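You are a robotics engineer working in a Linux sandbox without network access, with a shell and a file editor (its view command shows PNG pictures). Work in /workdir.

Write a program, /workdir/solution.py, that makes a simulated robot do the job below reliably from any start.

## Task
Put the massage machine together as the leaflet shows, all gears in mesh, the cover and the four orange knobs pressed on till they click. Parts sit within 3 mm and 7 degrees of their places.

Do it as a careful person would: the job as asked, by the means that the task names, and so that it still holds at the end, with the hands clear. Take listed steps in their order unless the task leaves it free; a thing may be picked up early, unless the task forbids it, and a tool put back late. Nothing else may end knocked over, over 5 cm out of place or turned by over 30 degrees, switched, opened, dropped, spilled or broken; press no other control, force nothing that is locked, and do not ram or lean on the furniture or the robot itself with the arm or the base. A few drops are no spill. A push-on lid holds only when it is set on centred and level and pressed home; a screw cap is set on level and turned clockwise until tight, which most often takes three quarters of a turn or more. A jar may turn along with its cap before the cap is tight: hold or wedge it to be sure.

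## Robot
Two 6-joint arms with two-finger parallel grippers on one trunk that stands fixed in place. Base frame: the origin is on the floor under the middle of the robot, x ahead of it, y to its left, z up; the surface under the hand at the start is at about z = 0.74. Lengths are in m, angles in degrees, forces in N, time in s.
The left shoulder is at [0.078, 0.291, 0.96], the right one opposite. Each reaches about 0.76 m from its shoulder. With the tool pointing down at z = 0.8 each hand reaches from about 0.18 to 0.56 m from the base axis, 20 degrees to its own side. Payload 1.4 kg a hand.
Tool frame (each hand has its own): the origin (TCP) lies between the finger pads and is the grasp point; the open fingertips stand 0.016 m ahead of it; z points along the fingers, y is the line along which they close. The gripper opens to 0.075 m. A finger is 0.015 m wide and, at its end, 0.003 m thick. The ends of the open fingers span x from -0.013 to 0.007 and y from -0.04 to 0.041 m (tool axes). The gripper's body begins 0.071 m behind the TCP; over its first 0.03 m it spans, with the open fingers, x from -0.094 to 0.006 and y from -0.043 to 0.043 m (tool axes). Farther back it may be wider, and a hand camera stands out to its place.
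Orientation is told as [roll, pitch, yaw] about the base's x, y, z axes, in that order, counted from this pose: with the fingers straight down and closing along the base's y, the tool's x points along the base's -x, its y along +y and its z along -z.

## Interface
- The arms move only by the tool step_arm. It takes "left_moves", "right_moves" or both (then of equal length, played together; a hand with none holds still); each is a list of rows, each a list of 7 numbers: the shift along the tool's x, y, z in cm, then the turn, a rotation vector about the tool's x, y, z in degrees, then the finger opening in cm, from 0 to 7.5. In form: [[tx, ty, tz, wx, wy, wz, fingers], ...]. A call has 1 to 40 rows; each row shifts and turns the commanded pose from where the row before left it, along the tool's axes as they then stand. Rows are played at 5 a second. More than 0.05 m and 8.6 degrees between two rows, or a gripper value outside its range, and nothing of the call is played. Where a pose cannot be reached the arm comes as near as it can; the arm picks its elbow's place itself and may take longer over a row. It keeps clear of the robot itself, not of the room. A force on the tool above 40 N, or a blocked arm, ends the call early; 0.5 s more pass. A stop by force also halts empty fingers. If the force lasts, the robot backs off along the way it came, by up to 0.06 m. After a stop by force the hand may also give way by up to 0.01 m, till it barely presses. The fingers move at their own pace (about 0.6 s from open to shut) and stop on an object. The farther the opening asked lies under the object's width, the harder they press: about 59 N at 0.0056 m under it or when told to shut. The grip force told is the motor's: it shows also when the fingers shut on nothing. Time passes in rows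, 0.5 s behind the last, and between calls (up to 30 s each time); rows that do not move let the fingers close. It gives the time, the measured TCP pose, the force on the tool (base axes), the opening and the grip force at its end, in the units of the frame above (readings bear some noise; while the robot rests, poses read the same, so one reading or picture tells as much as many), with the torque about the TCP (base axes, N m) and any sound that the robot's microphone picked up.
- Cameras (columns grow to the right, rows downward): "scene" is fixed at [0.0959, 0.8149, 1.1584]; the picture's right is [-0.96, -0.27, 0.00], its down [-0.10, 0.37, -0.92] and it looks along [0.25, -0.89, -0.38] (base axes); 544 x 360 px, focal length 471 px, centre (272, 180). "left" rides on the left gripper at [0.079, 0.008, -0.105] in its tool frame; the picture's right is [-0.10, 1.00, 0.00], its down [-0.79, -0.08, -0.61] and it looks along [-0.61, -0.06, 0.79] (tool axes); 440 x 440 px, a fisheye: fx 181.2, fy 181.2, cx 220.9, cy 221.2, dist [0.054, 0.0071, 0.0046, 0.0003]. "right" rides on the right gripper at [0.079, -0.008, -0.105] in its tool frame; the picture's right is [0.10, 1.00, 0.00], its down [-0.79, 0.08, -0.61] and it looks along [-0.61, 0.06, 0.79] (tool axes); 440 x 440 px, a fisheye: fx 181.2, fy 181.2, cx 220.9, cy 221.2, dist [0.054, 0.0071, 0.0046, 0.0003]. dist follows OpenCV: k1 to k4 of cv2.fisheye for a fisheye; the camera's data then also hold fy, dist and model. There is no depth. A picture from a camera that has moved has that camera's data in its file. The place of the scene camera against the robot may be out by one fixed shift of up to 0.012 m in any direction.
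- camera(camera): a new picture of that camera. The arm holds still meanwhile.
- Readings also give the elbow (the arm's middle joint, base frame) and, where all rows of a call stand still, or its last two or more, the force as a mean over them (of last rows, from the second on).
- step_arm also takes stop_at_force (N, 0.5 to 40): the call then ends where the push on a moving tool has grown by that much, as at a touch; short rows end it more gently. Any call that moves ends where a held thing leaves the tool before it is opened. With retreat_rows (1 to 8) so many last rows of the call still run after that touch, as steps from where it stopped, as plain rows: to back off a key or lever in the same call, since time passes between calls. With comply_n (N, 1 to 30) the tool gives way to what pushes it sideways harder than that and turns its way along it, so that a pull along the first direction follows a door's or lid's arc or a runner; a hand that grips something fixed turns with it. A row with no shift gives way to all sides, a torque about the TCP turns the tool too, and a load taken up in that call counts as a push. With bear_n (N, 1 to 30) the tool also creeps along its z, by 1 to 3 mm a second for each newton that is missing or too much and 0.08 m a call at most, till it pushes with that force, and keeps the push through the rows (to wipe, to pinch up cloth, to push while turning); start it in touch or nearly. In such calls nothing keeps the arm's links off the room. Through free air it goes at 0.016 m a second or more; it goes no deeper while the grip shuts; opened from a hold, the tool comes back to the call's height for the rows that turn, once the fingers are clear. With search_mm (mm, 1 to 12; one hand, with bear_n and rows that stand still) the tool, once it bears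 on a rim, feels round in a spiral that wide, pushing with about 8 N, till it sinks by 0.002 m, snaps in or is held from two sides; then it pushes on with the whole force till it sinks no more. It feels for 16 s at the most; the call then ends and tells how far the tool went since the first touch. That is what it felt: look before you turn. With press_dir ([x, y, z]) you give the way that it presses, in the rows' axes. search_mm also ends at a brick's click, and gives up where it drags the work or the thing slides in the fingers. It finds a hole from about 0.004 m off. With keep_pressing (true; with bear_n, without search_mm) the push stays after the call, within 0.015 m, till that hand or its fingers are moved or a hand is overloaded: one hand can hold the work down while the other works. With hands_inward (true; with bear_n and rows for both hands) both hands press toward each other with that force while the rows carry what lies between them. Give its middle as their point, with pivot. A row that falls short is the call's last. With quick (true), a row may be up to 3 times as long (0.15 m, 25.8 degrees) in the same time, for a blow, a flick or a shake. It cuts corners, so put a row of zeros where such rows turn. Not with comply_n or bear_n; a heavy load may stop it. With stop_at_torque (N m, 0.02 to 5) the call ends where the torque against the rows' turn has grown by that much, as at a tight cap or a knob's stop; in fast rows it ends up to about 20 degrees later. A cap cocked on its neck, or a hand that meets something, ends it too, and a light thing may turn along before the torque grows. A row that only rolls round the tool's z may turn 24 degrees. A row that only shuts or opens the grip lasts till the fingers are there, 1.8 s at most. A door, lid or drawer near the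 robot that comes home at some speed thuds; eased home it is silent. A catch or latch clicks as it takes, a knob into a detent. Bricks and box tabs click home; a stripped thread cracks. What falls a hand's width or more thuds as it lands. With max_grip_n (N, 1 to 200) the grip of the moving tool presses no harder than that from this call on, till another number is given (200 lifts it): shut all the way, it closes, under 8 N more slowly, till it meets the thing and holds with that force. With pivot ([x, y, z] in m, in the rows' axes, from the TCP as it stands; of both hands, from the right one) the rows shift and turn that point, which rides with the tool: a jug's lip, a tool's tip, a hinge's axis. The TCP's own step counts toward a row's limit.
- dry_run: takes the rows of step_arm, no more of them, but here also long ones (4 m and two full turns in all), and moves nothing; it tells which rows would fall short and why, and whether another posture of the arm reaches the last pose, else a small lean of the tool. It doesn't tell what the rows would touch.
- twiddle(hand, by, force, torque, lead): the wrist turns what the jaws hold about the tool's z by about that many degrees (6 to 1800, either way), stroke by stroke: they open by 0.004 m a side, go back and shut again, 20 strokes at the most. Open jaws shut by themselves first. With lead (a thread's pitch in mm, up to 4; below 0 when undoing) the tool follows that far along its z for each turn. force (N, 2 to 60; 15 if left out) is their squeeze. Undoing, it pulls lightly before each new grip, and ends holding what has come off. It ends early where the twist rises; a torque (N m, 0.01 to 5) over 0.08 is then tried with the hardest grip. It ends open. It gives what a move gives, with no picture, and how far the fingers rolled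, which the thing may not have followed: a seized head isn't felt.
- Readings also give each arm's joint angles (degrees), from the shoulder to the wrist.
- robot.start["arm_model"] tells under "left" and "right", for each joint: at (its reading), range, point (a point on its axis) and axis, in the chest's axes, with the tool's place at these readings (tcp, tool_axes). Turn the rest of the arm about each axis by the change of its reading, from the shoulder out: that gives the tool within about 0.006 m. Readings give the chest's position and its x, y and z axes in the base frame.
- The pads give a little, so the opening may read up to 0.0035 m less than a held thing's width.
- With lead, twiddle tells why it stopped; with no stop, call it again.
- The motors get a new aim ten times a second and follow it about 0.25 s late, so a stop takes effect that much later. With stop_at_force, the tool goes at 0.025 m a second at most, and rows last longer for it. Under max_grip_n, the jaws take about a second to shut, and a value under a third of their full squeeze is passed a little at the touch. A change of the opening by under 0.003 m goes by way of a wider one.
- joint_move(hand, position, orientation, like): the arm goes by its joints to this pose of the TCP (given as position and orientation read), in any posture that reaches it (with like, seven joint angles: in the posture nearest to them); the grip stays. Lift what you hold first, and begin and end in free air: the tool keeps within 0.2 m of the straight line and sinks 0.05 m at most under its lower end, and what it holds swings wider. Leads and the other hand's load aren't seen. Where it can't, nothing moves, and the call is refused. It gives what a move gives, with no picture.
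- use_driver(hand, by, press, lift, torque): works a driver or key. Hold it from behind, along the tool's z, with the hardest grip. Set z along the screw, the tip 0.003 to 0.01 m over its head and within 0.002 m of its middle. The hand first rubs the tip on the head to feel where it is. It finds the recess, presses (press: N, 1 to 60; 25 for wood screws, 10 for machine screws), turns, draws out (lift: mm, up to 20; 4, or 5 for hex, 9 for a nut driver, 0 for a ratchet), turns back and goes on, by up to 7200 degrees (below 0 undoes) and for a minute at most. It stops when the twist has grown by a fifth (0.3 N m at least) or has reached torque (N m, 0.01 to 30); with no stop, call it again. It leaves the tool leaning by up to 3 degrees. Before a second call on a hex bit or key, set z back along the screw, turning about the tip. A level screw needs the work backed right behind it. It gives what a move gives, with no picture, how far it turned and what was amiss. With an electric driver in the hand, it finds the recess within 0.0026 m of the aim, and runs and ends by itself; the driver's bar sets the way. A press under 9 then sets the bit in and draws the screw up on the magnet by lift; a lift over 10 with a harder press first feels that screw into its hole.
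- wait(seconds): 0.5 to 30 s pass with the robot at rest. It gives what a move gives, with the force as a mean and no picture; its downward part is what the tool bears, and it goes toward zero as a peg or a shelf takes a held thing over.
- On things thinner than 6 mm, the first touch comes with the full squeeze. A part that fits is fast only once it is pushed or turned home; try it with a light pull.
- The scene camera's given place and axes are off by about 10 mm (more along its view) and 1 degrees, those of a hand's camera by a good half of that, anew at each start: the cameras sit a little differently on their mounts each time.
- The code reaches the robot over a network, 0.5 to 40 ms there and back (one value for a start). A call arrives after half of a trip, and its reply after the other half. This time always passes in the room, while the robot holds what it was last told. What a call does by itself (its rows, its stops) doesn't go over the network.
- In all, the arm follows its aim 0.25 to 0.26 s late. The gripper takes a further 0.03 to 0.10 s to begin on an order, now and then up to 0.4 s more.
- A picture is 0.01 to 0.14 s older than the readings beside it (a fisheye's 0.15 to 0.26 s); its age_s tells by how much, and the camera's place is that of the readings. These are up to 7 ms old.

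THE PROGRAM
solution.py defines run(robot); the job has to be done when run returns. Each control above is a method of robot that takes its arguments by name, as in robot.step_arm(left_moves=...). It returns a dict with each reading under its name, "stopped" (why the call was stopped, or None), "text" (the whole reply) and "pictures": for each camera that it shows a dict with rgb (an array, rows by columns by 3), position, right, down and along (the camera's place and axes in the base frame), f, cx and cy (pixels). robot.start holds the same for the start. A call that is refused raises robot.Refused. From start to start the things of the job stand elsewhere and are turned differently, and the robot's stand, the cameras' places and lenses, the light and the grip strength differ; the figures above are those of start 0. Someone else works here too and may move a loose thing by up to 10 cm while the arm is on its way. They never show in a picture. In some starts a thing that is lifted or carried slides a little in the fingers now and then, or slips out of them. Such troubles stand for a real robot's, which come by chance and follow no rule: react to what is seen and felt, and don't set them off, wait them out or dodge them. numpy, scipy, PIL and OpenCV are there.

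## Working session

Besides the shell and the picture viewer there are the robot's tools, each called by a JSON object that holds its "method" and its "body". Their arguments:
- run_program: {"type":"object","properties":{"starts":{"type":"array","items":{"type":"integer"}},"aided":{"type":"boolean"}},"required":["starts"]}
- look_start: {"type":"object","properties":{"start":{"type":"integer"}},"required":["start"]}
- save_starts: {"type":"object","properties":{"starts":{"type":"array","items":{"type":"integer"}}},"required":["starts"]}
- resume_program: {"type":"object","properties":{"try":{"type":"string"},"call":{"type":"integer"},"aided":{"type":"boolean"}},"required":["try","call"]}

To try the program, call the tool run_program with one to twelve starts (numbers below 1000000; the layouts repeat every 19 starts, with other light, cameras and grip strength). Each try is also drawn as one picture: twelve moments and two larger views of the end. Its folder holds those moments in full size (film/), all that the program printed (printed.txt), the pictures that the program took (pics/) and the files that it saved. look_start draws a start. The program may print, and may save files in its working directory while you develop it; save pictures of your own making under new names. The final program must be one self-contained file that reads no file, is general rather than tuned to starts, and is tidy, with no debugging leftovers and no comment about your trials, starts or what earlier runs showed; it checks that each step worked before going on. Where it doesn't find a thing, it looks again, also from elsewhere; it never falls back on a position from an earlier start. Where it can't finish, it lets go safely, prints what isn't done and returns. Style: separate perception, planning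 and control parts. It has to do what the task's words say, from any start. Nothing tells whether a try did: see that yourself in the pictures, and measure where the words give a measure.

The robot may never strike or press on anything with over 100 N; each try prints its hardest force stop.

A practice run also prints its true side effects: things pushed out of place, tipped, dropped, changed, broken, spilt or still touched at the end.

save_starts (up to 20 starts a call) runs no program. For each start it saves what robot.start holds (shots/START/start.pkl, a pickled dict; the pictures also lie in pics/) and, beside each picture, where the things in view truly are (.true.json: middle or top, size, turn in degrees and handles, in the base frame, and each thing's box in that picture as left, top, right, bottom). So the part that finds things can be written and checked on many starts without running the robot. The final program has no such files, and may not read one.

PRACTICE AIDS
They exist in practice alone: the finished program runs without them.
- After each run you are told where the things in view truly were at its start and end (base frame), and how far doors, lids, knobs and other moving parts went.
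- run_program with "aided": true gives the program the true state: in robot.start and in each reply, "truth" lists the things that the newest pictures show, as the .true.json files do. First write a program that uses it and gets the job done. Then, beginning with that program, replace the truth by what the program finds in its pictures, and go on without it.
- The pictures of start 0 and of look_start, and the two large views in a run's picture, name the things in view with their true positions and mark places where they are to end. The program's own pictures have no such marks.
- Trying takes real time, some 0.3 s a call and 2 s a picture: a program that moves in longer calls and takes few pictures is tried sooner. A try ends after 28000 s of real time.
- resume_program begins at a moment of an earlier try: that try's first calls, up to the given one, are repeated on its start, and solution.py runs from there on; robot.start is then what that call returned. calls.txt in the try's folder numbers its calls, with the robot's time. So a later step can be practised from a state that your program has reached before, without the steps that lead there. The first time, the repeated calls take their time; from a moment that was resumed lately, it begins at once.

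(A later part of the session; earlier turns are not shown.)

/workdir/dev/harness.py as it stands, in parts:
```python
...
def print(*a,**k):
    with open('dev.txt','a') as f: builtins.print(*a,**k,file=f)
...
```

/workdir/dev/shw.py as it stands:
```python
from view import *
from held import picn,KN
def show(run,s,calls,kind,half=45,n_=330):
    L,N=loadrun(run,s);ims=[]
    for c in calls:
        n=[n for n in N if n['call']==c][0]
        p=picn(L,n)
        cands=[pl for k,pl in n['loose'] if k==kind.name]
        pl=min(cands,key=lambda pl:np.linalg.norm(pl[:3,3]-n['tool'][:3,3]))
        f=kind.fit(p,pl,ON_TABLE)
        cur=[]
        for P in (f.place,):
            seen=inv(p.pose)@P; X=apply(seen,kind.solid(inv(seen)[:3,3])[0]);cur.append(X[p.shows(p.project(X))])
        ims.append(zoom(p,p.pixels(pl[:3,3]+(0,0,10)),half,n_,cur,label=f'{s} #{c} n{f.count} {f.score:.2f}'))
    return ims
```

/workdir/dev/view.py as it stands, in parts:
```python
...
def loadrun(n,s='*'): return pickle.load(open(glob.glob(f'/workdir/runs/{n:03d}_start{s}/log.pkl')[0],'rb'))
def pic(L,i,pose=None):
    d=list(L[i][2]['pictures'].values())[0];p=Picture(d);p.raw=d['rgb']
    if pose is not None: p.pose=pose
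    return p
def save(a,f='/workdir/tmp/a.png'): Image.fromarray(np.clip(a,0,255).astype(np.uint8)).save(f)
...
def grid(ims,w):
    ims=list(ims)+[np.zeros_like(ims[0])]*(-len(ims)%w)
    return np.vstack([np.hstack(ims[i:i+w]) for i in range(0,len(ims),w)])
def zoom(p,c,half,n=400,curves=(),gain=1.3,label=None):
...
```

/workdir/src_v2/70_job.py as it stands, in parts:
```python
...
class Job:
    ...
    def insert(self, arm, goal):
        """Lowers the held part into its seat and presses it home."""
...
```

```bash
cd /workdir; export OMP_NUM_THREADS=1 OPENBLAS_NUM_THREADS=1; cat > dev/trace.py <<'E'
from view import *
import sys
def trace(run,s,a,b,word):
    L,N=loadrun(run,s)
    for c in range(a,b):
        n,k,r=L[c]
        if n=='dry_run': continue
        h=k.get('camera') or k.get('hand') or ('left' if 'left_moves' in k else 'right')
        T=[t for t in r.get('truth') or [] if word in t['name']]
        print(s,c,n[:6],r.get('time'),len(k.get(h+'_moves',[])),k.get('bear_n',''),r.get(h+'_grip_width'),r.get(h+'_finger_force'),r.get(h+'_position'),[(t['centre'],t['yaw'],t['tilt']) for t in T],r['stopped'] or '',r.get('heard',''))
if __name__=='__main__': trace(*map(int,sys.argv[1:5]),sys.argv[5])
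E
python dev/trace.py 21 3 255 264 cover | cut -c1-200; python dev/trace.py 21 3 346 354 cover| cut -c1-200;python dev/trace.py 21 3 388 393 cover| cut -c1-200; python dev/trace.py 21 11 184 192 cover| cut -c1-200;  awk '/PICK cover/{f++} f==4' runs/021_start3/dev.txt | grep -v "trim" | head -22 | cut -c1-150
python - <<'E'
import sys;sys.path.insert(0,'dev')
from shw import *
L,N=loadrun(21,3)
save(grid([zoom(pic(L,c),(220,220),200,390,label=c) for c in (257,260,263,279,348,389,392,395)],4))
E
```

```text
3 255 step_a 401.7 3  0.041 0.1 [0.2672, -0.1913, 0.7648] [([0.267, -0.185, 0.752], 4.0, 0)]  
3 256 step_a 402.8 2  0.0216 57.2 [0.2676, -0.1913, 0.7645] [([0.266, -0.185, 0.752], 5.0, 0)]  
3 257 camera None 0  None None None [([0.266, -0.185, 0.752], 5.0, 0)]  
3 258 step_a 404.6 6  0.0216 57.2 [0.2696, -0.1905, 0.7955] [([0.267, -0.184, 0.783], 5.0, 0)]  
3 259 step_a 410.6 26  0.0212 56.5 [0.3693, 0.0471, 0.8549] [([0.364, 0.052, 0.83], -87.0, 15)]  
3 260 camera None 0  None None None [([0.364, 0.052, 0.83], -87.0, 15)]  
3 261 step_a 413.7 12  0.0212 57.1 [0.3263, 0.0436, 0.841] [([0.324, 0.051, 0.816], -88.0, 13)]  
3 262 step_a 415.2 5  0.0212 57.2 [0.3259, 0.0434, 0.8409] [([0.323, 0.051, 0.815], -88.0, 12)]  
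3 263 camera None 0  None None None [([0.323, 0.051, 0.815], -88.0, 12)]  
3 346 step_a 538.9 3  0.0414 0.1 [0.2612, -0.1927, 0.7624] [([0.263, -0.189, 0.752], 4.0, 0)]  
3 347 step_a 540.0 2  0.0216 56.6 [0.2617, -0.1923, 0.7625] [([0.262, -0.189, 0.753], 5.0, 0)]  
3 348 camera None 0  None None None [([0.262, -0.189, 0.753], 5.0, 0)]  
3 349 step_a 541.8 6  0.0 29.8 [0.2638, -0.1924, 0.7941] [([0.263, -0.191, 0.752], 5.0, 0)]  
3 350 step_a 542.8 28  0.0 29.6 [0.2646, -0.192, 0.7953] [([0.263, -0.191, 0.752], 5.0, 0)] stopped in row 1 (right hand): the held thing left the tool; the commanded pose is now the measured one 
3 351 joint_ 543.5 0  0.0 29.3 [0.2645, -0.192, 0.7954] [([0.263, -0.191, 0.752], 5.0, 0)]  
3 352 step_a 544.8 2  0.041 0.1 [0.2645, -0.1919, 0.7954] [([0.263, -0.191, 0.752], 5.0, 0)]  
3 353 step_a 546.5 6  0.041 0.0 [0.2653, -0.1923, 0.8406] [([0.263, -0.191, 0.752], 5.0, 0)]  
3 388 step_a 608.0 2  0.0216 56.8 [0.2634, -0.1984, 0.764] [([0.262, -0.191, 0.753], 5.0, 0)]  
3 389 camera None 0  None None None [([0.262, -0.191, 0.753], 5.0, 0)]  
3 390 step_a 609.6 5  0.0216 56.9 [0.2616, -0.1995, 0.7929] [([0.26, -0.192, 0.781], 5.0, 1)]  
3 391 step_a 615.6 26  0.0212 57.0 [0.3707, 0.0472, 0.8576] [([0.365, 0.053, 0.83], -85.0, 28)]  
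3 392 camera None 0  None None None [([0.365, 0.053, 0.83], -85.0, 28)]  
11 184 step_a 274.8 3  0.0418 0.1 [0.4595, -0.2828, 0.7664] [([0.46, -0.278, 0.752], 9.0, 0)]  
11 185 step_a 275.9 2  0.0216 55.9 [0.4591, -0.2831, 0.7662] [([0.459, -0.278, 0.752], 9.0, 0)]  
11 186 camera None 0  None None None [([0.459, -0.278, 0.752], 9.0, 0)]  
11 187 step_a 277.6 6  0.0216 55.8 [0.4559, -0.2827, 0.7919] [([0.456, -0.278, 0.777], 9.0, 1)]  
11 188 step_a 279.9 20  0.0 43.1 [0.4874, -0.2213, 0.8487] [([0.45, -0.278, 0.752], 3.0, 0)] stopped in row 8 (right hand): the held thing left the tool; the commanded pose is now the measured one 
11 189 joint_ 280.6 0  0.0 43.4 [0.4867, -0.2203, 0.8476] [([0.45, -0.278, 0.752], 3.0, 0)]  
11 190 step_a 281.9 2  0.041 0.2 [0.4867, -0.2207, 0.8478] [([0.45, -0.278, 0.752], 3.0, 0)]  
11 191 step_a 283.7 6  0.041 0.1 [0.4879, -0.2207, 0.8948] [([0.45, -0.278, 0.752], 3.0, 0)]  
#499 t790 PICK cover left lean 20 heading -84 width 21 cost 1.5 
  #501 loose True [ 258.2 -185.4] 5 true-est [1.8 2.9 0.6 1.1 0. ]
  #503 at grasp [0.3 1.2] z -0.4
  #505 gripped True w21.6 [ 3.7  1.1 29. ]
  #508 look(no machine) est [ 3.  58.5 46.7 -0.3  0.7 -0.3] true [ 2.2 62.  37.8  0.  10. ] F [-1.2  0.3  2.2] w21.2
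  #508 held(not seen) est [ 3.  58.5 46.7 -0.3  0.7 -0.3] true [ 2.2 62.  37.8  0.  10. ] F [-1.2  0.3  2.2] w21.2
  #510 look est [ -2.4  -0.7 100.7   0.4  -0.3   0.1] true [-1.9  3.1 91.8  1.   9. ] F [ 0.3 -0.2 -1. ] w21.2
  #510 held(not seen) est [ -2.4  -0.7 100.7   0.4  -0.3   0.1] true [-1.9  3.1 91.8  1.   9. ] F [ 0.3 -0.2 -1. ] w21.2
  #512 look(no machine) est [-3.4 -1.  28.5  0.8 -0.7  0.2] true [-2.9  3.1 18.8  1.   9. ] F [ 0.2 -0.1  1. ] w21.2
  #512 held(not seen) est [-3.4 -1.  28.5  0.8 -0.7  0.2] true [-2.9  3.1 18.8  1.   9. ] F [ 0.2 -0.1  1. ] w21.2
  #517 look(no machine) est [ 0.7  0.2 21.   0.1  0.4 -0.1] true [ 1.1  4.  10.8  0.   8. ] F [-1.3  1.5  8.6] w21.2
  #517 held est [ 0.8  2.4 12.7 -4.3  0.3 -0.3] true [ 1.1  4.  10.8  0.   8. ] F [-1.3  1.5  8.6] w21.2
  #522 bear6 est [ 0.5 -0.1 12.4 -3.7  0.4 -0.5] true  F [-0.9  0.9  1.6] w21.2
  #524 bear6w est [ 1.6  0.2 12.5 -3.9  0.5 -1.2] true  F [-0.6  0.6  2. ] w21.2
  #528 look(no machine) est [ 0.3 -1.  11.9  0.4  0.2  0.1] true [0.  1.  9.8 1.  2. ] F [ 1.5 -2.1  2.8] w21.2
  #528 held est [ 0.3  0.5 10.9 -2.  -0.2  0.3] true [0.  1.  9.8 1.  2. ] F [ 1.5 -2.1  2.8] w21.2
  #533 bear6 est [-0.1 -2.   3.3 -1.7 -0.2 -0.4] true  F [-1.6 -0.7  0.1] w21.2
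  #534 t838.2 step_arm {'bear_n': 6} {'heard': 'snap'}
  #535 bear6w est [ 0.1 -1.9  2.5 -1.7 -0.1 -0.5] true  F [ 0.1  1.4 -1.4] w21.2
DONE cover [-0.  -0.   0.9 -0.1  0.1 -0.3] true [0.  0.  1.8 0.  0. ]
  #541 loose True [344.6 260.4] 90 true-est [ 0.3  0.2 -0.3  1.1  0. ]
#541 t846 PICK disc left lean 0 heading 45 width 22.5 cost 1.0 
```

View /workdir/tmp/a.png

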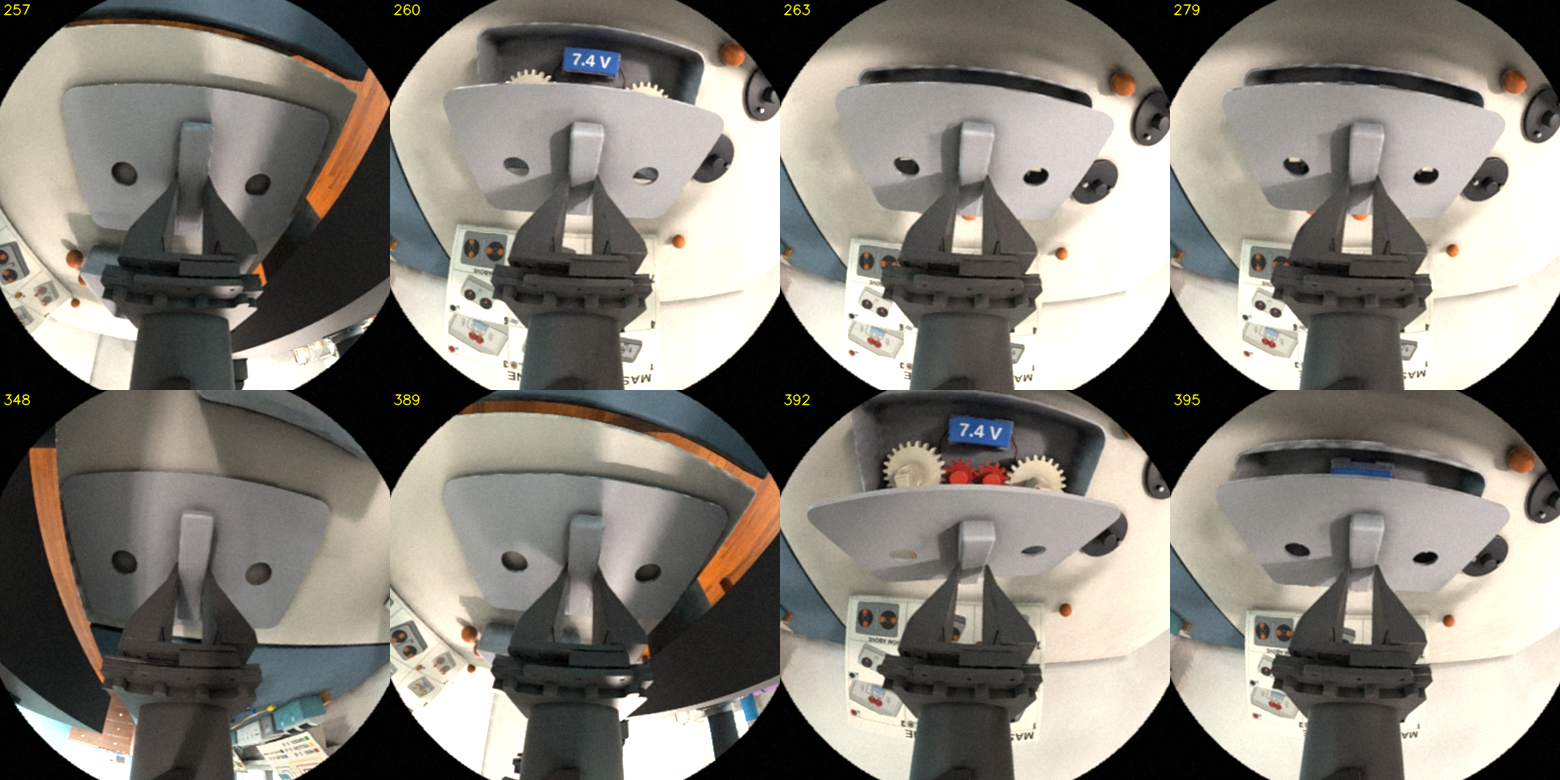

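```bash
cd /workdir; cat > dev/slides.py <<'E'
import glob,re,sys
import numpy as np
for d in sorted(g for r in sys.argv[1:] for g in glob.glob(f'/workdir/runs/{int(r):03d}_start*')):
    kind=None;o=[];first=False
    try: L=open(d+'/dev.txt').read().split('\n')
    except OSError: continue
    for l in L:
        m=re.search(r'PICK (\w+)',l)
        if m: kind=m[1];first=True;o.append(kind[:3])
        m=re.search(r'look.* est \[(.*?)\] true \[(.*?)\]',l)
        if m and kind and first:
            e,t=(np.array(x.split(),float) for x in (m[1],m[2]))
            if np.hypot(*(e-t)[:2])<15 and (abs(e[2]-t[2])>3 or t[4]>4): o[-1]+=f'({t[2]-e[2]:.0f}mm,{t[4]:.0f}d)';first=False
        if 'left the tool' in l: o[-1]+='(OUT)'
    print(d[-11:],*o)
E
python dev/slides.py 14 15 16 17 18 21
```

```text
Traceback (most recent call last):
  File "/workdir/dev/slides.py", line 13, in <module>
    if np.hypot(*(e-t)[:2])<15 and (abs(e[2]-t[2])>3 or t[4]>4): o[-1]+=f'({t[2]-e[2]:.0f}mm,{t[4]:.0f}d)';first=False
                  ~^~
ValueError: operands could not be broadcast together with shapes (6,) (5,) 
```

```bash
cd /workdir; sed -i 's/np.hypot(\*(e-t)\[:2\])/np.hypot(*(e[:2]-t[:2]))/' dev/slides.py; python dev/slides.py 14 15 16 17 18 21 | cut -c1-200
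```

```text
014_start13 bat(4mm,0d)
/014_start3 bat(6mm,1d) mot(3mm,1d) idl idl dri dri(4mm,1d) cov dis dis
/014_start5 bat(3mm,2d)(OUT)(OUT)
016_start13 bat(-0mm,7d)
/016_start3 bat(0mm,6d)
/016_start5 bat
/016_start8 bat(-6mm,2d)
/017_start0 bat mot idl
017_start10 bat mot idl
017_start13 bat mot
017_start18 bat mot idl idl dri dri cov(-5mm,2d) dis dis
/017_start3 bat mot idl
/017_start8 bat
/018_start0 bat(3mm,0d) mot idl idl idl dri dri cov cov cov cov cov cov cov
018_start10 bat(-5mm,0d) mot mot idl idl dri dri cov cov cov cov cov cov cov
018_start13 bat mot mot idl idl dri dri cov cov cov cov cov cov cov
018_start14 bat(-8mm,1d) mot idl idl idl dri dri cov(-11mm,1d) cov dis dis kno(0mm,5d) kno kno kno(0mm,5d)
/021_start0 bat mot idl idl idl dri dri cov dis dis kno kno kno kno
021_start10 bat mot idl idl dri dri cov dis dis kno kno kno kno
021_start11 bat bat mot idl idl dri dri cov(OUT) cov dis dis dis kno kno kno kno
021_start13 bat mot idl idl kno dri dri cov dis dis kno kno kno kno kno
/021_start3 bat mot idl idl kno kno dri dri cov(-9mm,15d) cov(OUT) cov(-13mm,28d) cov(-9mm,10d) dis dis kno kno kno kno
/021_start7 bat bat mot mot idl idl idl dri dri dri dri cov dis dis kno kno kno kno
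```

```bash
cd /workdir; export OMP_NUM_THREADS=1 OPENBLAS_NUM_THREADS=1; awk '/PICK disc/{f=1} f' runs/021_start11/dev.txt | grep -v "trim" | head -48 | cut -c1-150; awk '/PICK knob/{f++} f>=5' runs/021_start13/dev.txt | grep -v "trim" | head -20 | cut -c1-150; grep -B5 "does not keep" runs/021_start7/dev.txt | cut -c1-150
```

```text
#250 t384 PICK disc left lean 10 heading -86 width 22.5 cost 1.3 
  #252 loose True [474.4 168.6] 79 true-est [-0.5  1.2 -0.1 -0.7  0. ]
  #254 at grasp [-0.2  0.9] z 0.2
  #256 gripped True w21.6 [ 2.4  0.1 25.2]
  #259 look(no machine) est [-1.   1.7 30.9 -0.3 -0.   0.1] true [ 1.1  0.  29.8 -0.2  0. ] F [-0.7  0.2 -0.4] w21.6
  #259 held est [-1.   1.6 30.9 -0.3  0.   0.2] true [ 1.1  0.  29.8 -0.2  0. ] F [-0.7  0.2 -0.4] w21.6
  #261 look(no machine) est [36.7 -1.6 40.8 -0.3  0.1  0.2] true [37.1 -1.  40.8  0.8  0. ] F [-5.   2.8 -0.7] w21.6
  #261 held est [36.7 -1.7 40.8 -0.3 -0.   0.3] true [37.1 -1.  40.8  0.8  0. ] F [-5.   2.8 -0.7] w21.6
  #263 look(no machine) est [ 0.6 -0.9 95.8 -0.  -0.4  0.1] true [ 0.1  0.  95.8  0.8  0. ] F [ 4.3 -4.2  0.3] w21.6
  #263 held est [ 0.6 -0.9 95.7 -0.1 -0.3  0.1] true [ 0.1  0.  95.8  0.8  0. ] F [ 4.3 -4.2  0.3] w21.6
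  #265 look(no machine) est [ 30.7 -21.   86.4   0.3  -0.3  -0.1] true [ 31.1 -21.   86.8  -0.2   1. ] F [-4.4  4.2 -1.9] w21.6
  #265 held est [ 30.8 -21.   86.4   0.3  -0.3   0. ] true [ 31.1 -21.   86.8  -0.2   1. ] F [-4.4  4.2 -1.9] w21.6
  #267 look(no machine) est [-29.   -9.2  65.6   0.4  -0.6   0.1] true [-28.9  -9.   64.8  -0.2   1. ] F [ 2.4 -2.6 -0.1] w21.6
  #267 held est [-29.   -9.2  65.6   0.4  -0.6   0.2] true [-28.9  -9.   64.8  -0.2   1. ] F [ 2.4 -2.6 -0.1] w21.6
SETBACK the machine was not seen
  #270 look(no machine) est [-161.9   25.4  -29.4   -0.8   -0.7   -9.4] true [-110.8  -84.   -58.2    0.8    0. ] F [-0.2 -0.1  2.4] w21.6
  #270 held est [-161.8   25.5  -29.4   -0.8   -0.6   -9.5] true [-110.8  -84.   -58.2    0.8    0. ] F [-0.2 -0.1  2.4] w21.6
  #273 bear3 est [-161.9   23.3  -57.3   -0.    -0.4   -9.5] true  F [-0.7 -0.3 -0.3] w21.6
  #279 loose True [364.3 119.7] 90 true-est [-0.6  1.7  0.2 -0.5  0. ]
#279 t431 PICK disc right lean 20 heading 44 width 22.5 cost 2.2 
  #281 loose True [363.8 119.8] 89 true-est [-0.6  2.1  0.2  0.1  0. ]
  #284 at grasp [ 0.9 -0.3] z -0.7
  #286 gripped True w22.0 [ 3.1 -0.1 25.5]
  #289 look est [ 0.1  0.9 26.9  0.1  0.2  0.3] true [-0.1  2.  26.8 -0.4  0. ] F [ 3.6  1.  -0.5] w22.0
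  #289 held est [-0.   0.9 26.9  0.1  0.3  0.3] true [-0.1  2.  26.8 -0.4  0. ] F [ 3.6  1.  -0.5] w22.0
  #291 look est [ 1.  -0.9 13.2  0.1  0.4 -0.1] true [ 0.9  0.  13.8 -0.4  0. ] F [-0.1 -1.4  2.4] w22.0
  #291 held est [ 1.  -0.9 13.2  0.   0.4 -0.1] true [ 0.9  0.  13.8 -0.4  0. ] F [-0.1 -1.4  2.4] w22.0
  #295 bear6 est [-1.2  0.7  9.2  0.1  0.  -0.3] true  F [1.4 0.1 0.7] w22.0
  #297 bear6w est [ 0.9  1.1  8.3 -0.4 -0.3 -0. ] true  F [2.6 1.8 0.8] w22.0
  #298 look est [ 0.1 -0.2  8.3 -0.4 -0.4  0.1] true [-0.1  1.   8.8 -0.4  1. ] F [2.6 1.8 0.8] w22.0
  #298 home? disc [-0.  -0.2  8.1 -0.3 -0.1 -0.6] true [-0.1  1.   8.8 -0.4  1. ]
  #302 look est [ 2.6 -0.9 12.4 -0.1  0.3  0. ] true [ 2.9 -1.  11.8 -0.4  0. ] F [-4.6 -2.7  0.2] w22.0
  #302 held est [ 2.6 -0.9 12.4 -0.1  0.3 -0.1] true [ 2.9 -1.  11.8 -0.4  0. ] F [-4.6 -2.7  0.2] w22.0
  #305 bear6 est [-0.5  1.2  9.2  0.6  0.1  0.1] true  F [ 0.  -1.1 -1.1] w22.0
  #307 bear6w est [0.1 1.6 0.1 0.3 0.  0.1] true  F [2.2 0.5 0.8] w22.0
  #308 look est [-0.2  0.4 -0.2  0.3 -0.1  0.1] true [-0.1  0.  -0.2 -0.4  0. ] F [2.2 0.5 0.8] w22.0
  #308 home? disc [ 0.   0.  -0.1  0.2 -0.1  3.6] true [-0.1  0.  -0.2 -0.4  0. ]
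DONE disc [ 0.  -0.   0.5  0.   0.2 -0.7] true [-0.1  0.  -0.2 -0.4  0. ]
  #315 loose True [472.3 168.3] 80 true-est [-2.   1.  -0.  -0.4  0. ]
#315 t479 PICK disc left lean 10 heading 79 width 22.5 cost 1.3 
  #317 loose True [471.9 167.9] 80 true-est [-2.5  1.4  0.5 -0.3  0. ]
  #318 at grasp [-0.5 -2. ] z 2.3
  #320 gripped True w22.0 [ 0.3  0.1 26.1]
  #323 look est [-0.3 -1.4 31.1 -0.  -0.1 -0.1] true [-0.9 -2.  31.8 -0.2  0. ] F [-4.2  2.8 -0.3] w21.6
  #323 held est [-0.3 -1.3 31.2  0.  -0.1 -0.2] true [-0.9 -2.  31.8 -0.2  0. ] F [-4.2  2.8 -0.3] w21.6
  #325 look est [-1.6 -2.8 10.8 -0.4  0.2 -0. ] true [-1.9 -3.  11.8 -0.2  1. ] F [-0.8  0.3  2.6] w21.6
  #325 held est [-1.5 -2.7 10.9 -0.4 -0.1 -0. ] true [-1.9 -3.  11.8 -0.2  1. ] F [-0.8  0.3  2.6] w21.6
  #330 bear6 est [-0.   0.8  8.1  0.2 -0.4 -0.3] true  F [-4.3  2.5  0.2] w21.6
#343 t497 PICK knob right lean 10 heading -0 width 28.6 cost 0.9 
  #345 loose True [471.3  -3.3] 165 true-est [-0.1  1.3 -0.4 95.1  0. ]
  #346 at grasp [ 1.5 -1.1] z -1.3
  #348 gripped False w27.4 [-2.3  0.1 17.8]
SETBACK the knob cannot be put in as it is held
  #360 loose True [470.   -3.7] 165 true-est [ 0.4  0.7 -0.4 95.   0. ]
#360 t520 PICK knob right lean 10 heading -0 width 28.6 cost 0.9 
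  #362 loose False [470.   -3.7] 165 true-est [ 0.5  0.7 -0.4 95.   0. ]
  #363 at grasp [-0.6 -0.3] z 0.6
  #365 gripped False w27.2 [ 2.1 -0.  22.9]
  #368 look est [ 0.1  0.4 35.4  0.  -0.2 -0.2] true [-1.7  1.8 35.  93.6  0. ] F [-0.9  0.2  2.5] w27.2
  #368 held est [-0.1 -0.1 36.   0.  -0.3 -0.2] true [-1.7  1.8 35.  93.6  0. ] F [-0.9  0.2  2.5] w27.2
  #371 look est [ 0.2 -0.6 12.2  0.2 -0.2  0. ] true [-0.7  1.8 11.  94.6  0. ] F [0.7 0.5 3.1] w27.2
  #371 held est [ 0.3 -0.6 12.5  0.2 -0.2  0. ] true [-0.7  1.8 11.  94.6  0. ] F [0.7 0.5 3.1] w27.2
  #373 bear6 est [ 1.6 -2.3  1.4  0.5 -0.7  0. ] true  F [-0.1 -0.2 -0.7] w27.2
  #374 look est [ 1.5 -2.9  0.4  0.5 -0.7  0.1] true [ 0.3 -0.2 -1.  94.6  1. ] F [-0.1 -0.2 -0.7] w27.2
  #374 home? knob [ 0.1  0.4 -2.7 -0.1  0.   0. ] true [ 0.3 -0.2 -1.  94.6  1. ]
NOTE press
  #376 at grasp [-404.   -42.1] z 778.7
  #379 t547.0 step_arm {'bear_n': 10} {'heard': 'snap'}
DONE drive gear [-0.  -0.1  0.7 -0.3  0.7 -0. ] true [ 0.1 -0.9 -0.2  0.   0. ]
  #222 loose True [ 715.8 -432.5] 149 true-est [-0.9  0.5  1.  15.8  0. ]
  #225 loose True [ 716.9 -433.3] 164 true-est [-1.8 -0.5  1.1  1.   0. ]
  #228 loose True [ 714.9 -431.9] -136 true-est [-0.3  1.5 -0.1 31.   0. ]
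  #231 loose True [ 715.7 -431.6] -106 true-est [-0.1  0.6  1.2  1.1  0. ]
SETBACK the drive gear does not keep its place
```

```bash
cd /workdir && ls && wc -l src/*.py
```

```text
build.sh
dev
pics
runs
shots
solution.py
src
src_v1
src_v2
start0
tmp
    8 src/00_head.py
  153 src/10_geometry.py
  215 src/20_edges.py
  114 src/25_solids.py
   77 src/30_shapes.py
  206 src/35_finding.py
  105 src/40_calibration.py
  165 src/45_scene.py
  303 src/50_planning.py
  208 src/60_control.py
  309 src/70_job.py
 1863 total
```

```bash
cd /workdir && cat src/00_head.py src/10_geometry.py src/20_edges.py
```

```text
"""Assembles the massage machine with two arms and their hand cameras."""
import copy
import functools
import itertools

import cv2
import numpy as np
from scipy.spatial.transform import Rotation
# ----------------------------------------------------------------------------
# Geometry and kinematics (lengths in mm, angles in radians, poses as 4 x 4)
# ----------------------------------------------------------------------------
DEG = np.pi / 180
SIDE = {"left": 1, "right": -1}
DOWN = np.diag([-1.0, 1.0, -1.0])
TABLE = 740.0
PLATFORM = (800.0, 860.0)  # heights of the slab that carries the arms
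WRIST_TO_TCP = np.array([44.0, 0.0, 166.3])
JOINT_LOW = np.radians([-140, -88, -65, -178, -88, -118])
JOINT_HIGH = np.radians([140, 118, 85, -2, 88, 118])


def rot_x(a):
    c, s = np.cos(a), np.sin(a)
    return np.array([[1, 0, 0], [0, c, -s], [0, s, c]])


def rot_y(a):
    c, s = np.cos(a), np.sin(a)
    return np.array([[c, 0, s], [0, 1, 0], [-s, 0, c]])


def rot_z(a):
    c, s = np.cos(a), np.sin(a)
    return np.array([[c, -s, 0], [s, c, 0], [0, 0, 1]])


def pose(rot=None, at=(0, 0, 0)):
    m = np.eye(4)
    if rot is not None:
        m[:3, :3] = rot
    m[:3, 3] = at
    return m


def shift(x=0.0, y=0.0, z=0.0):
    return pose(at=(x, y, z))


def flat(x, y, yaw=0.0, z=TABLE):
    return pose(rot_z(yaw), (x, y, z))


def inv(m):
    return pose(m[:3, :3].T, -m[:3, :3].T @ m[:3, 3])


def apply(m, points):
    return np.asarray(points, float) @ m[:3, :3].T + m[:3, 3]


def nudge(d):
    """Pose from a shift and a rotation vector."""
    return pose(cv2.Rodrigues(np.array(d[3:], float))[0], d[:3])


def change(a, b):
    """Shift and rotation vector that lead from pose a to pose b, in a's axes."""
    m = inv(a) @ b
    sine = np.array([m[2, 1] - m[1, 2], m[0, 2] - m[2, 0], m[1, 0] - m[0, 1]]) / 2
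    size = np.linalg.norm(sine)
    angle = np.arctan2(size, (np.trace(m) - 2) / 2)
    turn = sine * angle / max(size, 1e-15) if angle < 3 else Rotation.from_matrix(m[:3, :3]).as_rotvec()
    return np.concatenate([m[:3, 3], turn])


def between(a, b, u):
    return a @ nudge(change(a, b) * u)


def covariance(spread):
    return np.diag(np.square(spread, dtype=float)) if np.ndim(spread) == 1 else spread


def doubt_at(frame, spread):
    """Covariance of a pose whose doubt is given along and about the axes of a frame fixed to it."""
    r, carry = frame[:3, :3], np.zeros((6, 6))
    carry[:3, :3] = carry[3:, 3:] = r
    carry[:3, 3:] = np.cross(frame[:3, 3], r.T).T
    return carry @ covariance(spread) @ carry.T


def tilt_of(m):
    return np.arccos(np.clip(m[2, 2], -1, 1))


def yaw_of(m):
    return np.arctan2(m[1, 0], m[0, 0])


def wrap(a, period=2 * np.pi):
    return (a + period / 2) % period - period / 2


def unit(v):
    return v / np.linalg.norm(v, axis=-1, keepdims=True)


def tool_pose(at, yaw=0.0, lean=0.0):
    """Fingers down; with lean they point outward, about the line along which they close."""
    return pose(rot_z(yaw) @ rot_y(-lean) @ DOWN, at)


def shoulder_of(hand):
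    return np.array([60.0, 300 * SIDE[hand], 960])


def links(hand, q):
    """Frames of the six joints and of the tool."""
    steps = (pose(rot_z(q[0]), shoulder_of(hand)), pose(rot_y(q[1]), (20, 0, 0)),
             pose(rot_y(q[2]), (0, 0, 264)), pose(rot_y(q[3]), (245, 0, 60)),
             pose(rot_x(q[4]), (0, 0, -74)), pose(rot_z(q[5])), pose(DOWN, DOWN @ WRIST_TO_TCP))
    return list(itertools.accumulate(steps, np.matmul))


def forward(hand, q):
    return links(hand, q)[-1]


def inverse(hand, tool):
    """Joint angles for a tool pose, or None where the arm is too short."""
    w = apply(tool, -WRIST_TO_TCP) - shoulder_of(hand)
    azimuth = np.arctan2(w[1], w[0])
    m = rot_z(-azimuth) @ tool[:3, :3] @ DOWN
    pitch = np.arctan2(m[0, 2], m[2, 2])
    out, up = np.hypot(w[0], w[1]) - 20 + 74 * np.sin(pitch), w[2] + 74 * np.cos(pitch)
    upper, fore = 264.0, np.hypot(245, 60)
    c = (out ** 2 + up ** 2 - upper ** 2 - fore ** 2) / (2 * upper * fore)
    if abs(c) > 1:
        return None
    bend = np.arccos(c)
    shoulder = np.arctan2(out, up) - np.arctan2(fore * np.sin(bend), upper + fore * c)
    elbow = bend - np.pi / 2 + np.arctan2(60, 245)
    return np.array([azimuth, shoulder, elbow, pitch - shoulder - elbow,
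                     -np.arcsin(np.clip(m[1, 2], -1, 1)), np.arctan2(m[1, 0], m[1, 1])])


def joint_room(q):
    """Angle left to the nearest end of a joint's range."""
    return -1.0 if q is None else min((q - JOINT_LOW).min(), (JOINT_HIGH - q).min())


def gravity_torques(frames):
    """Rough torque of the arm's own weight at each joint, in N m."""
    at = [f[:3, 3] for f in frames]
    masses = ((1.0, (at[1] + at[2]) / 2, 1), (1.0, (at[2] + at[3]) / 2, 2), (0.4, at[3], 3),
              (0.4, at[4], 4), (0.7, apply(frames[5], (0, 0, -70)), 5))
    torques = np.zeros(6)
    for j, column in enumerate((2, 1, 1, 1, 0, 2)):
        arm = sum(m * (p - at[j]) for m, p, k in masses if k >= j) * 9.81e-3
        torques[j] = frames[j][1, column] * arm[0] - frames[j][0, column] * arm[1]
    return torques
# ----------------------------------------------------------------------------
# Perception: pictures, and fitting the edges of a shape to them
# ----------------------------------------------------------------------------
STEP, RIDGE, VALLEY, LIGHT, DARK, COOL, WARM, RED, NONE = range(9)  # how an edge looks, going inward
WIDE = ((8, 4), (5, 2), (3, 1), (2, 0.6))  # search range and tolerance of each pass, in pixels
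NARROW = WIDE[1:]
WIDEST = ((12, 6),) + WIDE


class Picture:
    """A fisheye picture with its lens; `pose` is where the camera is believed to be."""

    def __init__(self, data, gains=(1, 1, 1)):
        u, _, v = np.linalg.svd(np.c_[data["right"], data["down"], data["along"]])
        self.told = pose(u @ v, np.array(data["position"]) * 1000)
        self.pose = self.told
        self.focal, self.dist = data["f"], np.array(data["dist"])
        self.centre = np.array([data["cx"], data["cy"]])
        self.rgb = cv2.GaussianBlur(np.asarray(data["rgb"], np.float32), (0, 0), 0.5) * np.float32(gains)
        rows, cols = np.indices(self.rgb.shape[:2])
        self.size = len(rows)
        self.inside = np.hypot(cols - (self.size - 1) / 2, rows - (self.size - 1) / 2) < self.size / 2 - 5
        self.usable = self.inside.copy()

    def _stretch(self, angle):
        return np.polyval(np.r_[self.dist[::-1], 1], angle ** 2)

    def project(self, points):
        """Pixels of points given in the camera's axes."""
        r = np.hypot(points[..., 0], points[..., 1]) + 1e-12
        angle = np.arctan2(r, points[..., 2])
        return points[..., :2] * (self.focal * angle * self._stretch(angle) / r)[..., None] + self.centre

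    def pixels(self, points):
        return self.project(apply(inv(self.pose), points))

    def rays(self, pixels):
        m = (np.asarray(pixels, float) - self.centre) / self.focal
        d = np.linalg.norm(m, axis=-1, keepdims=True) + 1e-12
        angle = d
        for _ in range(10):
            angle = d / self._stretch(angle)
        return np.concatenate([m * np.sin(angle) / d, np.cos(angle)], -1) @ self.pose[:3, :3].T

    def on_level(self, pixels, z):
        """Where the rays of these pixels meet a height."""
        rays = self.rays(pixels)
        return self.pose[:3, 3] + rays * (z - self.pose[2, 3]) / rays[..., 2:]

    def sample(self, pixels):
        p = np.asarray(pixels, np.float32)
        grid = p.reshape(-1, p.shape[-2], 2)
        out = cv2.remap(self.rgb, grid, None, cv2.INTER_CUBIC, borderMode=cv2.BORDER_REPLICATE)
        return out.reshape(p.shape[:-1] + (3,))

    def shows(self, pixels):
        p = np.clip(np.rint(pixels), 0, self.size - 1).astype(int)
        return self.usable[p[..., 1], p[..., 0]]

    def steepness(self, points):
        """1 for points straight under the camera, 0 for those level with it."""
        return unit(self.pose[:3, 3] - points)[..., 2]

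    def hide(self, outlines, grow=2):
        """Rules out what lies behind these polygons, given in the camera's axes."""
        mask = np.zeros(self.usable.shape, np.uint8)
        for corners in outlines:
            dense = np.linspace(corners, np.roll(corners, -1, 0), 5, endpoint=False, axis=1).reshape(-1, 3)
            cv2.fillPoly(mask, [np.rint(self.project(dense) * 16).astype(np.int32)], 1, shift=4)
        disc = cv2.getStructuringElement(cv2.MORPH_ELLIPSE, (2 * grow + 1,) * 2)
        self.usable = self.usable & (cv2.dilate(mask, disc) == 0)

    def without(self, clouds):
        """The same picture with the convex hulls of these clouds of points in the base frame ruled out."""
        outlines = []
        for cloud in clouds:
            cloud = apply(inv(self.pose), cloud)
            outlines.append(cloud[cv2.convexHull(self.project(cloud).astype(np.float32), returnPoints=False)[:, 0]])
        other = copy.copy(self)
        other.hide(outlines)
        return other

    def without_platform(self, front):
        """The same picture with all ruled out that the robot's platform may hide."""
        pixels = np.stack(np.meshgrid(*[np.arange(2, self.size, 5)] * 2), -1)
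        clear = np.all([apply(inv(front), self.on_level(pixels, z))[..., 0] > 2 for z in PLATFORM], 0)
        other = copy.copy(self)
        other.usable = self.usable & (cv2.resize(clear.astype(np.uint8), self.usable.shape) > 0)
        return other

    def table_gains(self):
        """Gains of the three colours that make the table grey."""
        points = np.stack(np.meshgrid(np.arange(250, 600, 10), np.arange(-250, 400, 10), TABLE), -1)[:, :, 0]
        pixels = self.pixels(points)
        colour = np.median(self.sample(pixels)[self.shows(pixels)], 0) + 1
        return colour.mean() / colour


def edge_candidates(picture, pixels, normals, kinds, reach, count):
    """Offsets and weights of the strongest matching edges across each point."""
    offsets = np.arange(-reach - 2.5, reach + 2.51, 0.5)
    across = pixels[:, None] + offsets[None, :, None] * normals[:, None]
    along = (normals[:, ::-1] * (1, -1))[:, None]
    colour = sum(picture.sample(across + t * along) for t in (-1.2, 0, 1.2)) / 3
    grey = colour.mean(-1)
    d = colour[:, 6:-4] - colour[:, 4:-6]
    ridge = 0.6 * (grey[:, 5:-5] - (grey[:, 1:-9] + grey[:, 9:-1]) / 2)
    light, cool = d.mean(-1), 2.5 * (d[..., 2] - d[..., 0])
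    looks = [np.sqrt((d ** 2).mean(-1)), ridge, -ridge, light, -light, cool, -cool, 0.8 * (d[..., 0] - d[..., 1])]
    row = np.arange(len(kinds))
    strength = np.stack(looks)[kinds, row]
    middle = strength[:, 1:-1]
    peaks = np.zeros_like(strength)
    peaks[:, 1:-1] = np.where((middle > strength[:, :-2]) & (middle >= strength[:, 2:]), middle, 0)
    peaks *= picture.shows(across[:, 5:-5]) / (grey[:, 5:-5] + 25)
    best = np.argsort(-peaks, 1)[:, :count]
    weights = np.clip((peaks[row[:, None], best] - 0.012) / 0.06, 0, 1)
    best = np.clip(best, 1, strength.shape[1] - 2)
    a, b, c = (strength[row[:, None], best + k] for k in (-1, 0, 1))
    return offsets[5 + best] + 0.5 * np.clip(0.5 * (a - c) / np.minimum(a - 2 * b + c, -1e-6), -0.5, 0.5), weights


class Fit:
    """A shape's pose in a camera's axes, the share of its edges found, and what they tell about the pose."""

    def __init__(self, seen):
        self.seen, self.score, self.count = seen, 0.0, 0
        self.info, self.pull = np.zeros((6, 6)), np.zeros(6)
        self.tangents, self.kinds, self.found = np.zeros((0, 3)), np.zeros(0, int), np.zeros(0)

    def share(self, *kinds, least=30):
        """The score of some kinds of edge alone; it is low where few of them are in view."""
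        found = self.found[np.isin(self.kinds, kinds)] if kinds else self.found
        return found.sum() / max(len(found), least)

    def both_ways(self, least):
        """The lower of the scores of the edges that run along the shape's x and along its y."""
        along = self.tangents[:, :2] ** 2
        return (self.found @ along / np.maximum(along.sum(0), least)).min()


def fit_edges(picture, seen, shape, spread, passes=WIDE, prior=None):
    """Moves a shape till its edges lie on the picture's; `spread` is the doubt about the prior pose."""
    prior = seen if prior is None else prior
    stiffness = np.linalg.inv(covariance(spread))
    fit = Fit(seen)
    for reach, tolerance in passes:
        points, tangents, kinds = shape(inv(fit.seen)[:3, 3])
        pixels = picture.project(apply(fit.seen, points))
        keep = picture.shows(pixels)
        if keep.sum() < 10:
            return Fit(seen)
        points, tangents, kinds, pixels = points[keep], tangents[keep], kinds[keep], pixels[keep]
        normals = unit(picture.project(apply(fit.seen, points + 0.1 * tangents)) - pixels)[:, ::-1] * (1, -1)
        offsets, weights = edge_candidates(picture, pixels, normals, kinds, reach, 3 if reach < 6 else 5)

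        def across(moved):
            return ((picture.project(apply(fit.seen, moved)) - pixels) * normals).sum(-1)

        slope = (across(points + 0.01 * np.eye(3)[:, None]) / 0.01).T
        jacobian = np.c_[slope, np.cross(points, slope)]
        for _ in range(4):
            errors = offsets - across(points)[:, None]
            likely = weights * np.exp(-0.5 * (errors / tolerance) ** 2)
            total = likely.sum(1) + 1e-9
            weighted = jacobian.T * (total / (total + 0.3)) / (2 * tolerance) ** 2
            fit.info, pull = weighted @ jacobian, weighted @ ((likely * errors).sum(1) / total)
            step = np.linalg.solve(fit.info + stiffness, pull - stiffness @ change(prior, fit.seen))
            fit.seen, fit.pull = fit.seen @ nudge(step), pull - fit.info @ step
        fit.tangents, fit.kinds, fit.found = tangents, kinds, likely.max(1)
        fit.score, fit.count = fit.found.mean(), len(points)
    return fit


def best_fit(picture, guesses, shape, spread, passes=WIDE, prior=None):
    return max((fit_edges(picture, g, shape, spread, passes, prior) for g in guesses), key=lambda f: f.score)


def line(a, b, count, kind):
    a, b = np.array(a, float), np.array(b, float)
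    points = a + (np.arange(count)[:, None] + 0.5) / count * (b - a)
    return points, np.tile(unit(b - a), (count, 1)), np.full(count, kind)


def arc(centre, radius, z, count, kind, start=0, end=360):
    a = np.radians(start + (end - start) * (np.arange(count) + 0.5) / count)
    points = np.c_[centre[0] + radius * np.cos(a), centre[1] + radius * np.sin(a), np.full(count, z)]
    return points, np.c_[-np.sin(a), np.cos(a), np.zeros(count)], np.full(count, kind)


def join(curves):
    return tuple(np.concatenate(part) for part in zip(*curves))


def only(curve, keep):
    return tuple(part[keep] for part in curve)


def rounded(a, b, radius, z, kind, gap=5.0):
    """Rectangle with half sides a and b and round corners."""
    curves = []
    for turn, (u, v) in enumerate(((a, b), (b, a), (a, b), (b, a))):
        side = [line((u, radius - v, z), (u, v - radius, z), max(2, int(2 * (v - radius) / gap)), kind)]
        if radius:
            side.append(arc((u - radius, v - radius), radius, z, 5, kind, 0, 90))
        points, tangents, kinds = join(side)
        r = rot_z(turn * np.pi / 2).T
        curves.append((points @ r, tangents @ r, kinds))
    return join(curves)


def facing(curve, eye):
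    """How far the upright wall under each point of an outline is turned to the eye."""
    view = unit(eye - curve[0])
    return curve[1][:, 1] * view[:, 0] - curve[1][:, 0] * view[:, 1]
```

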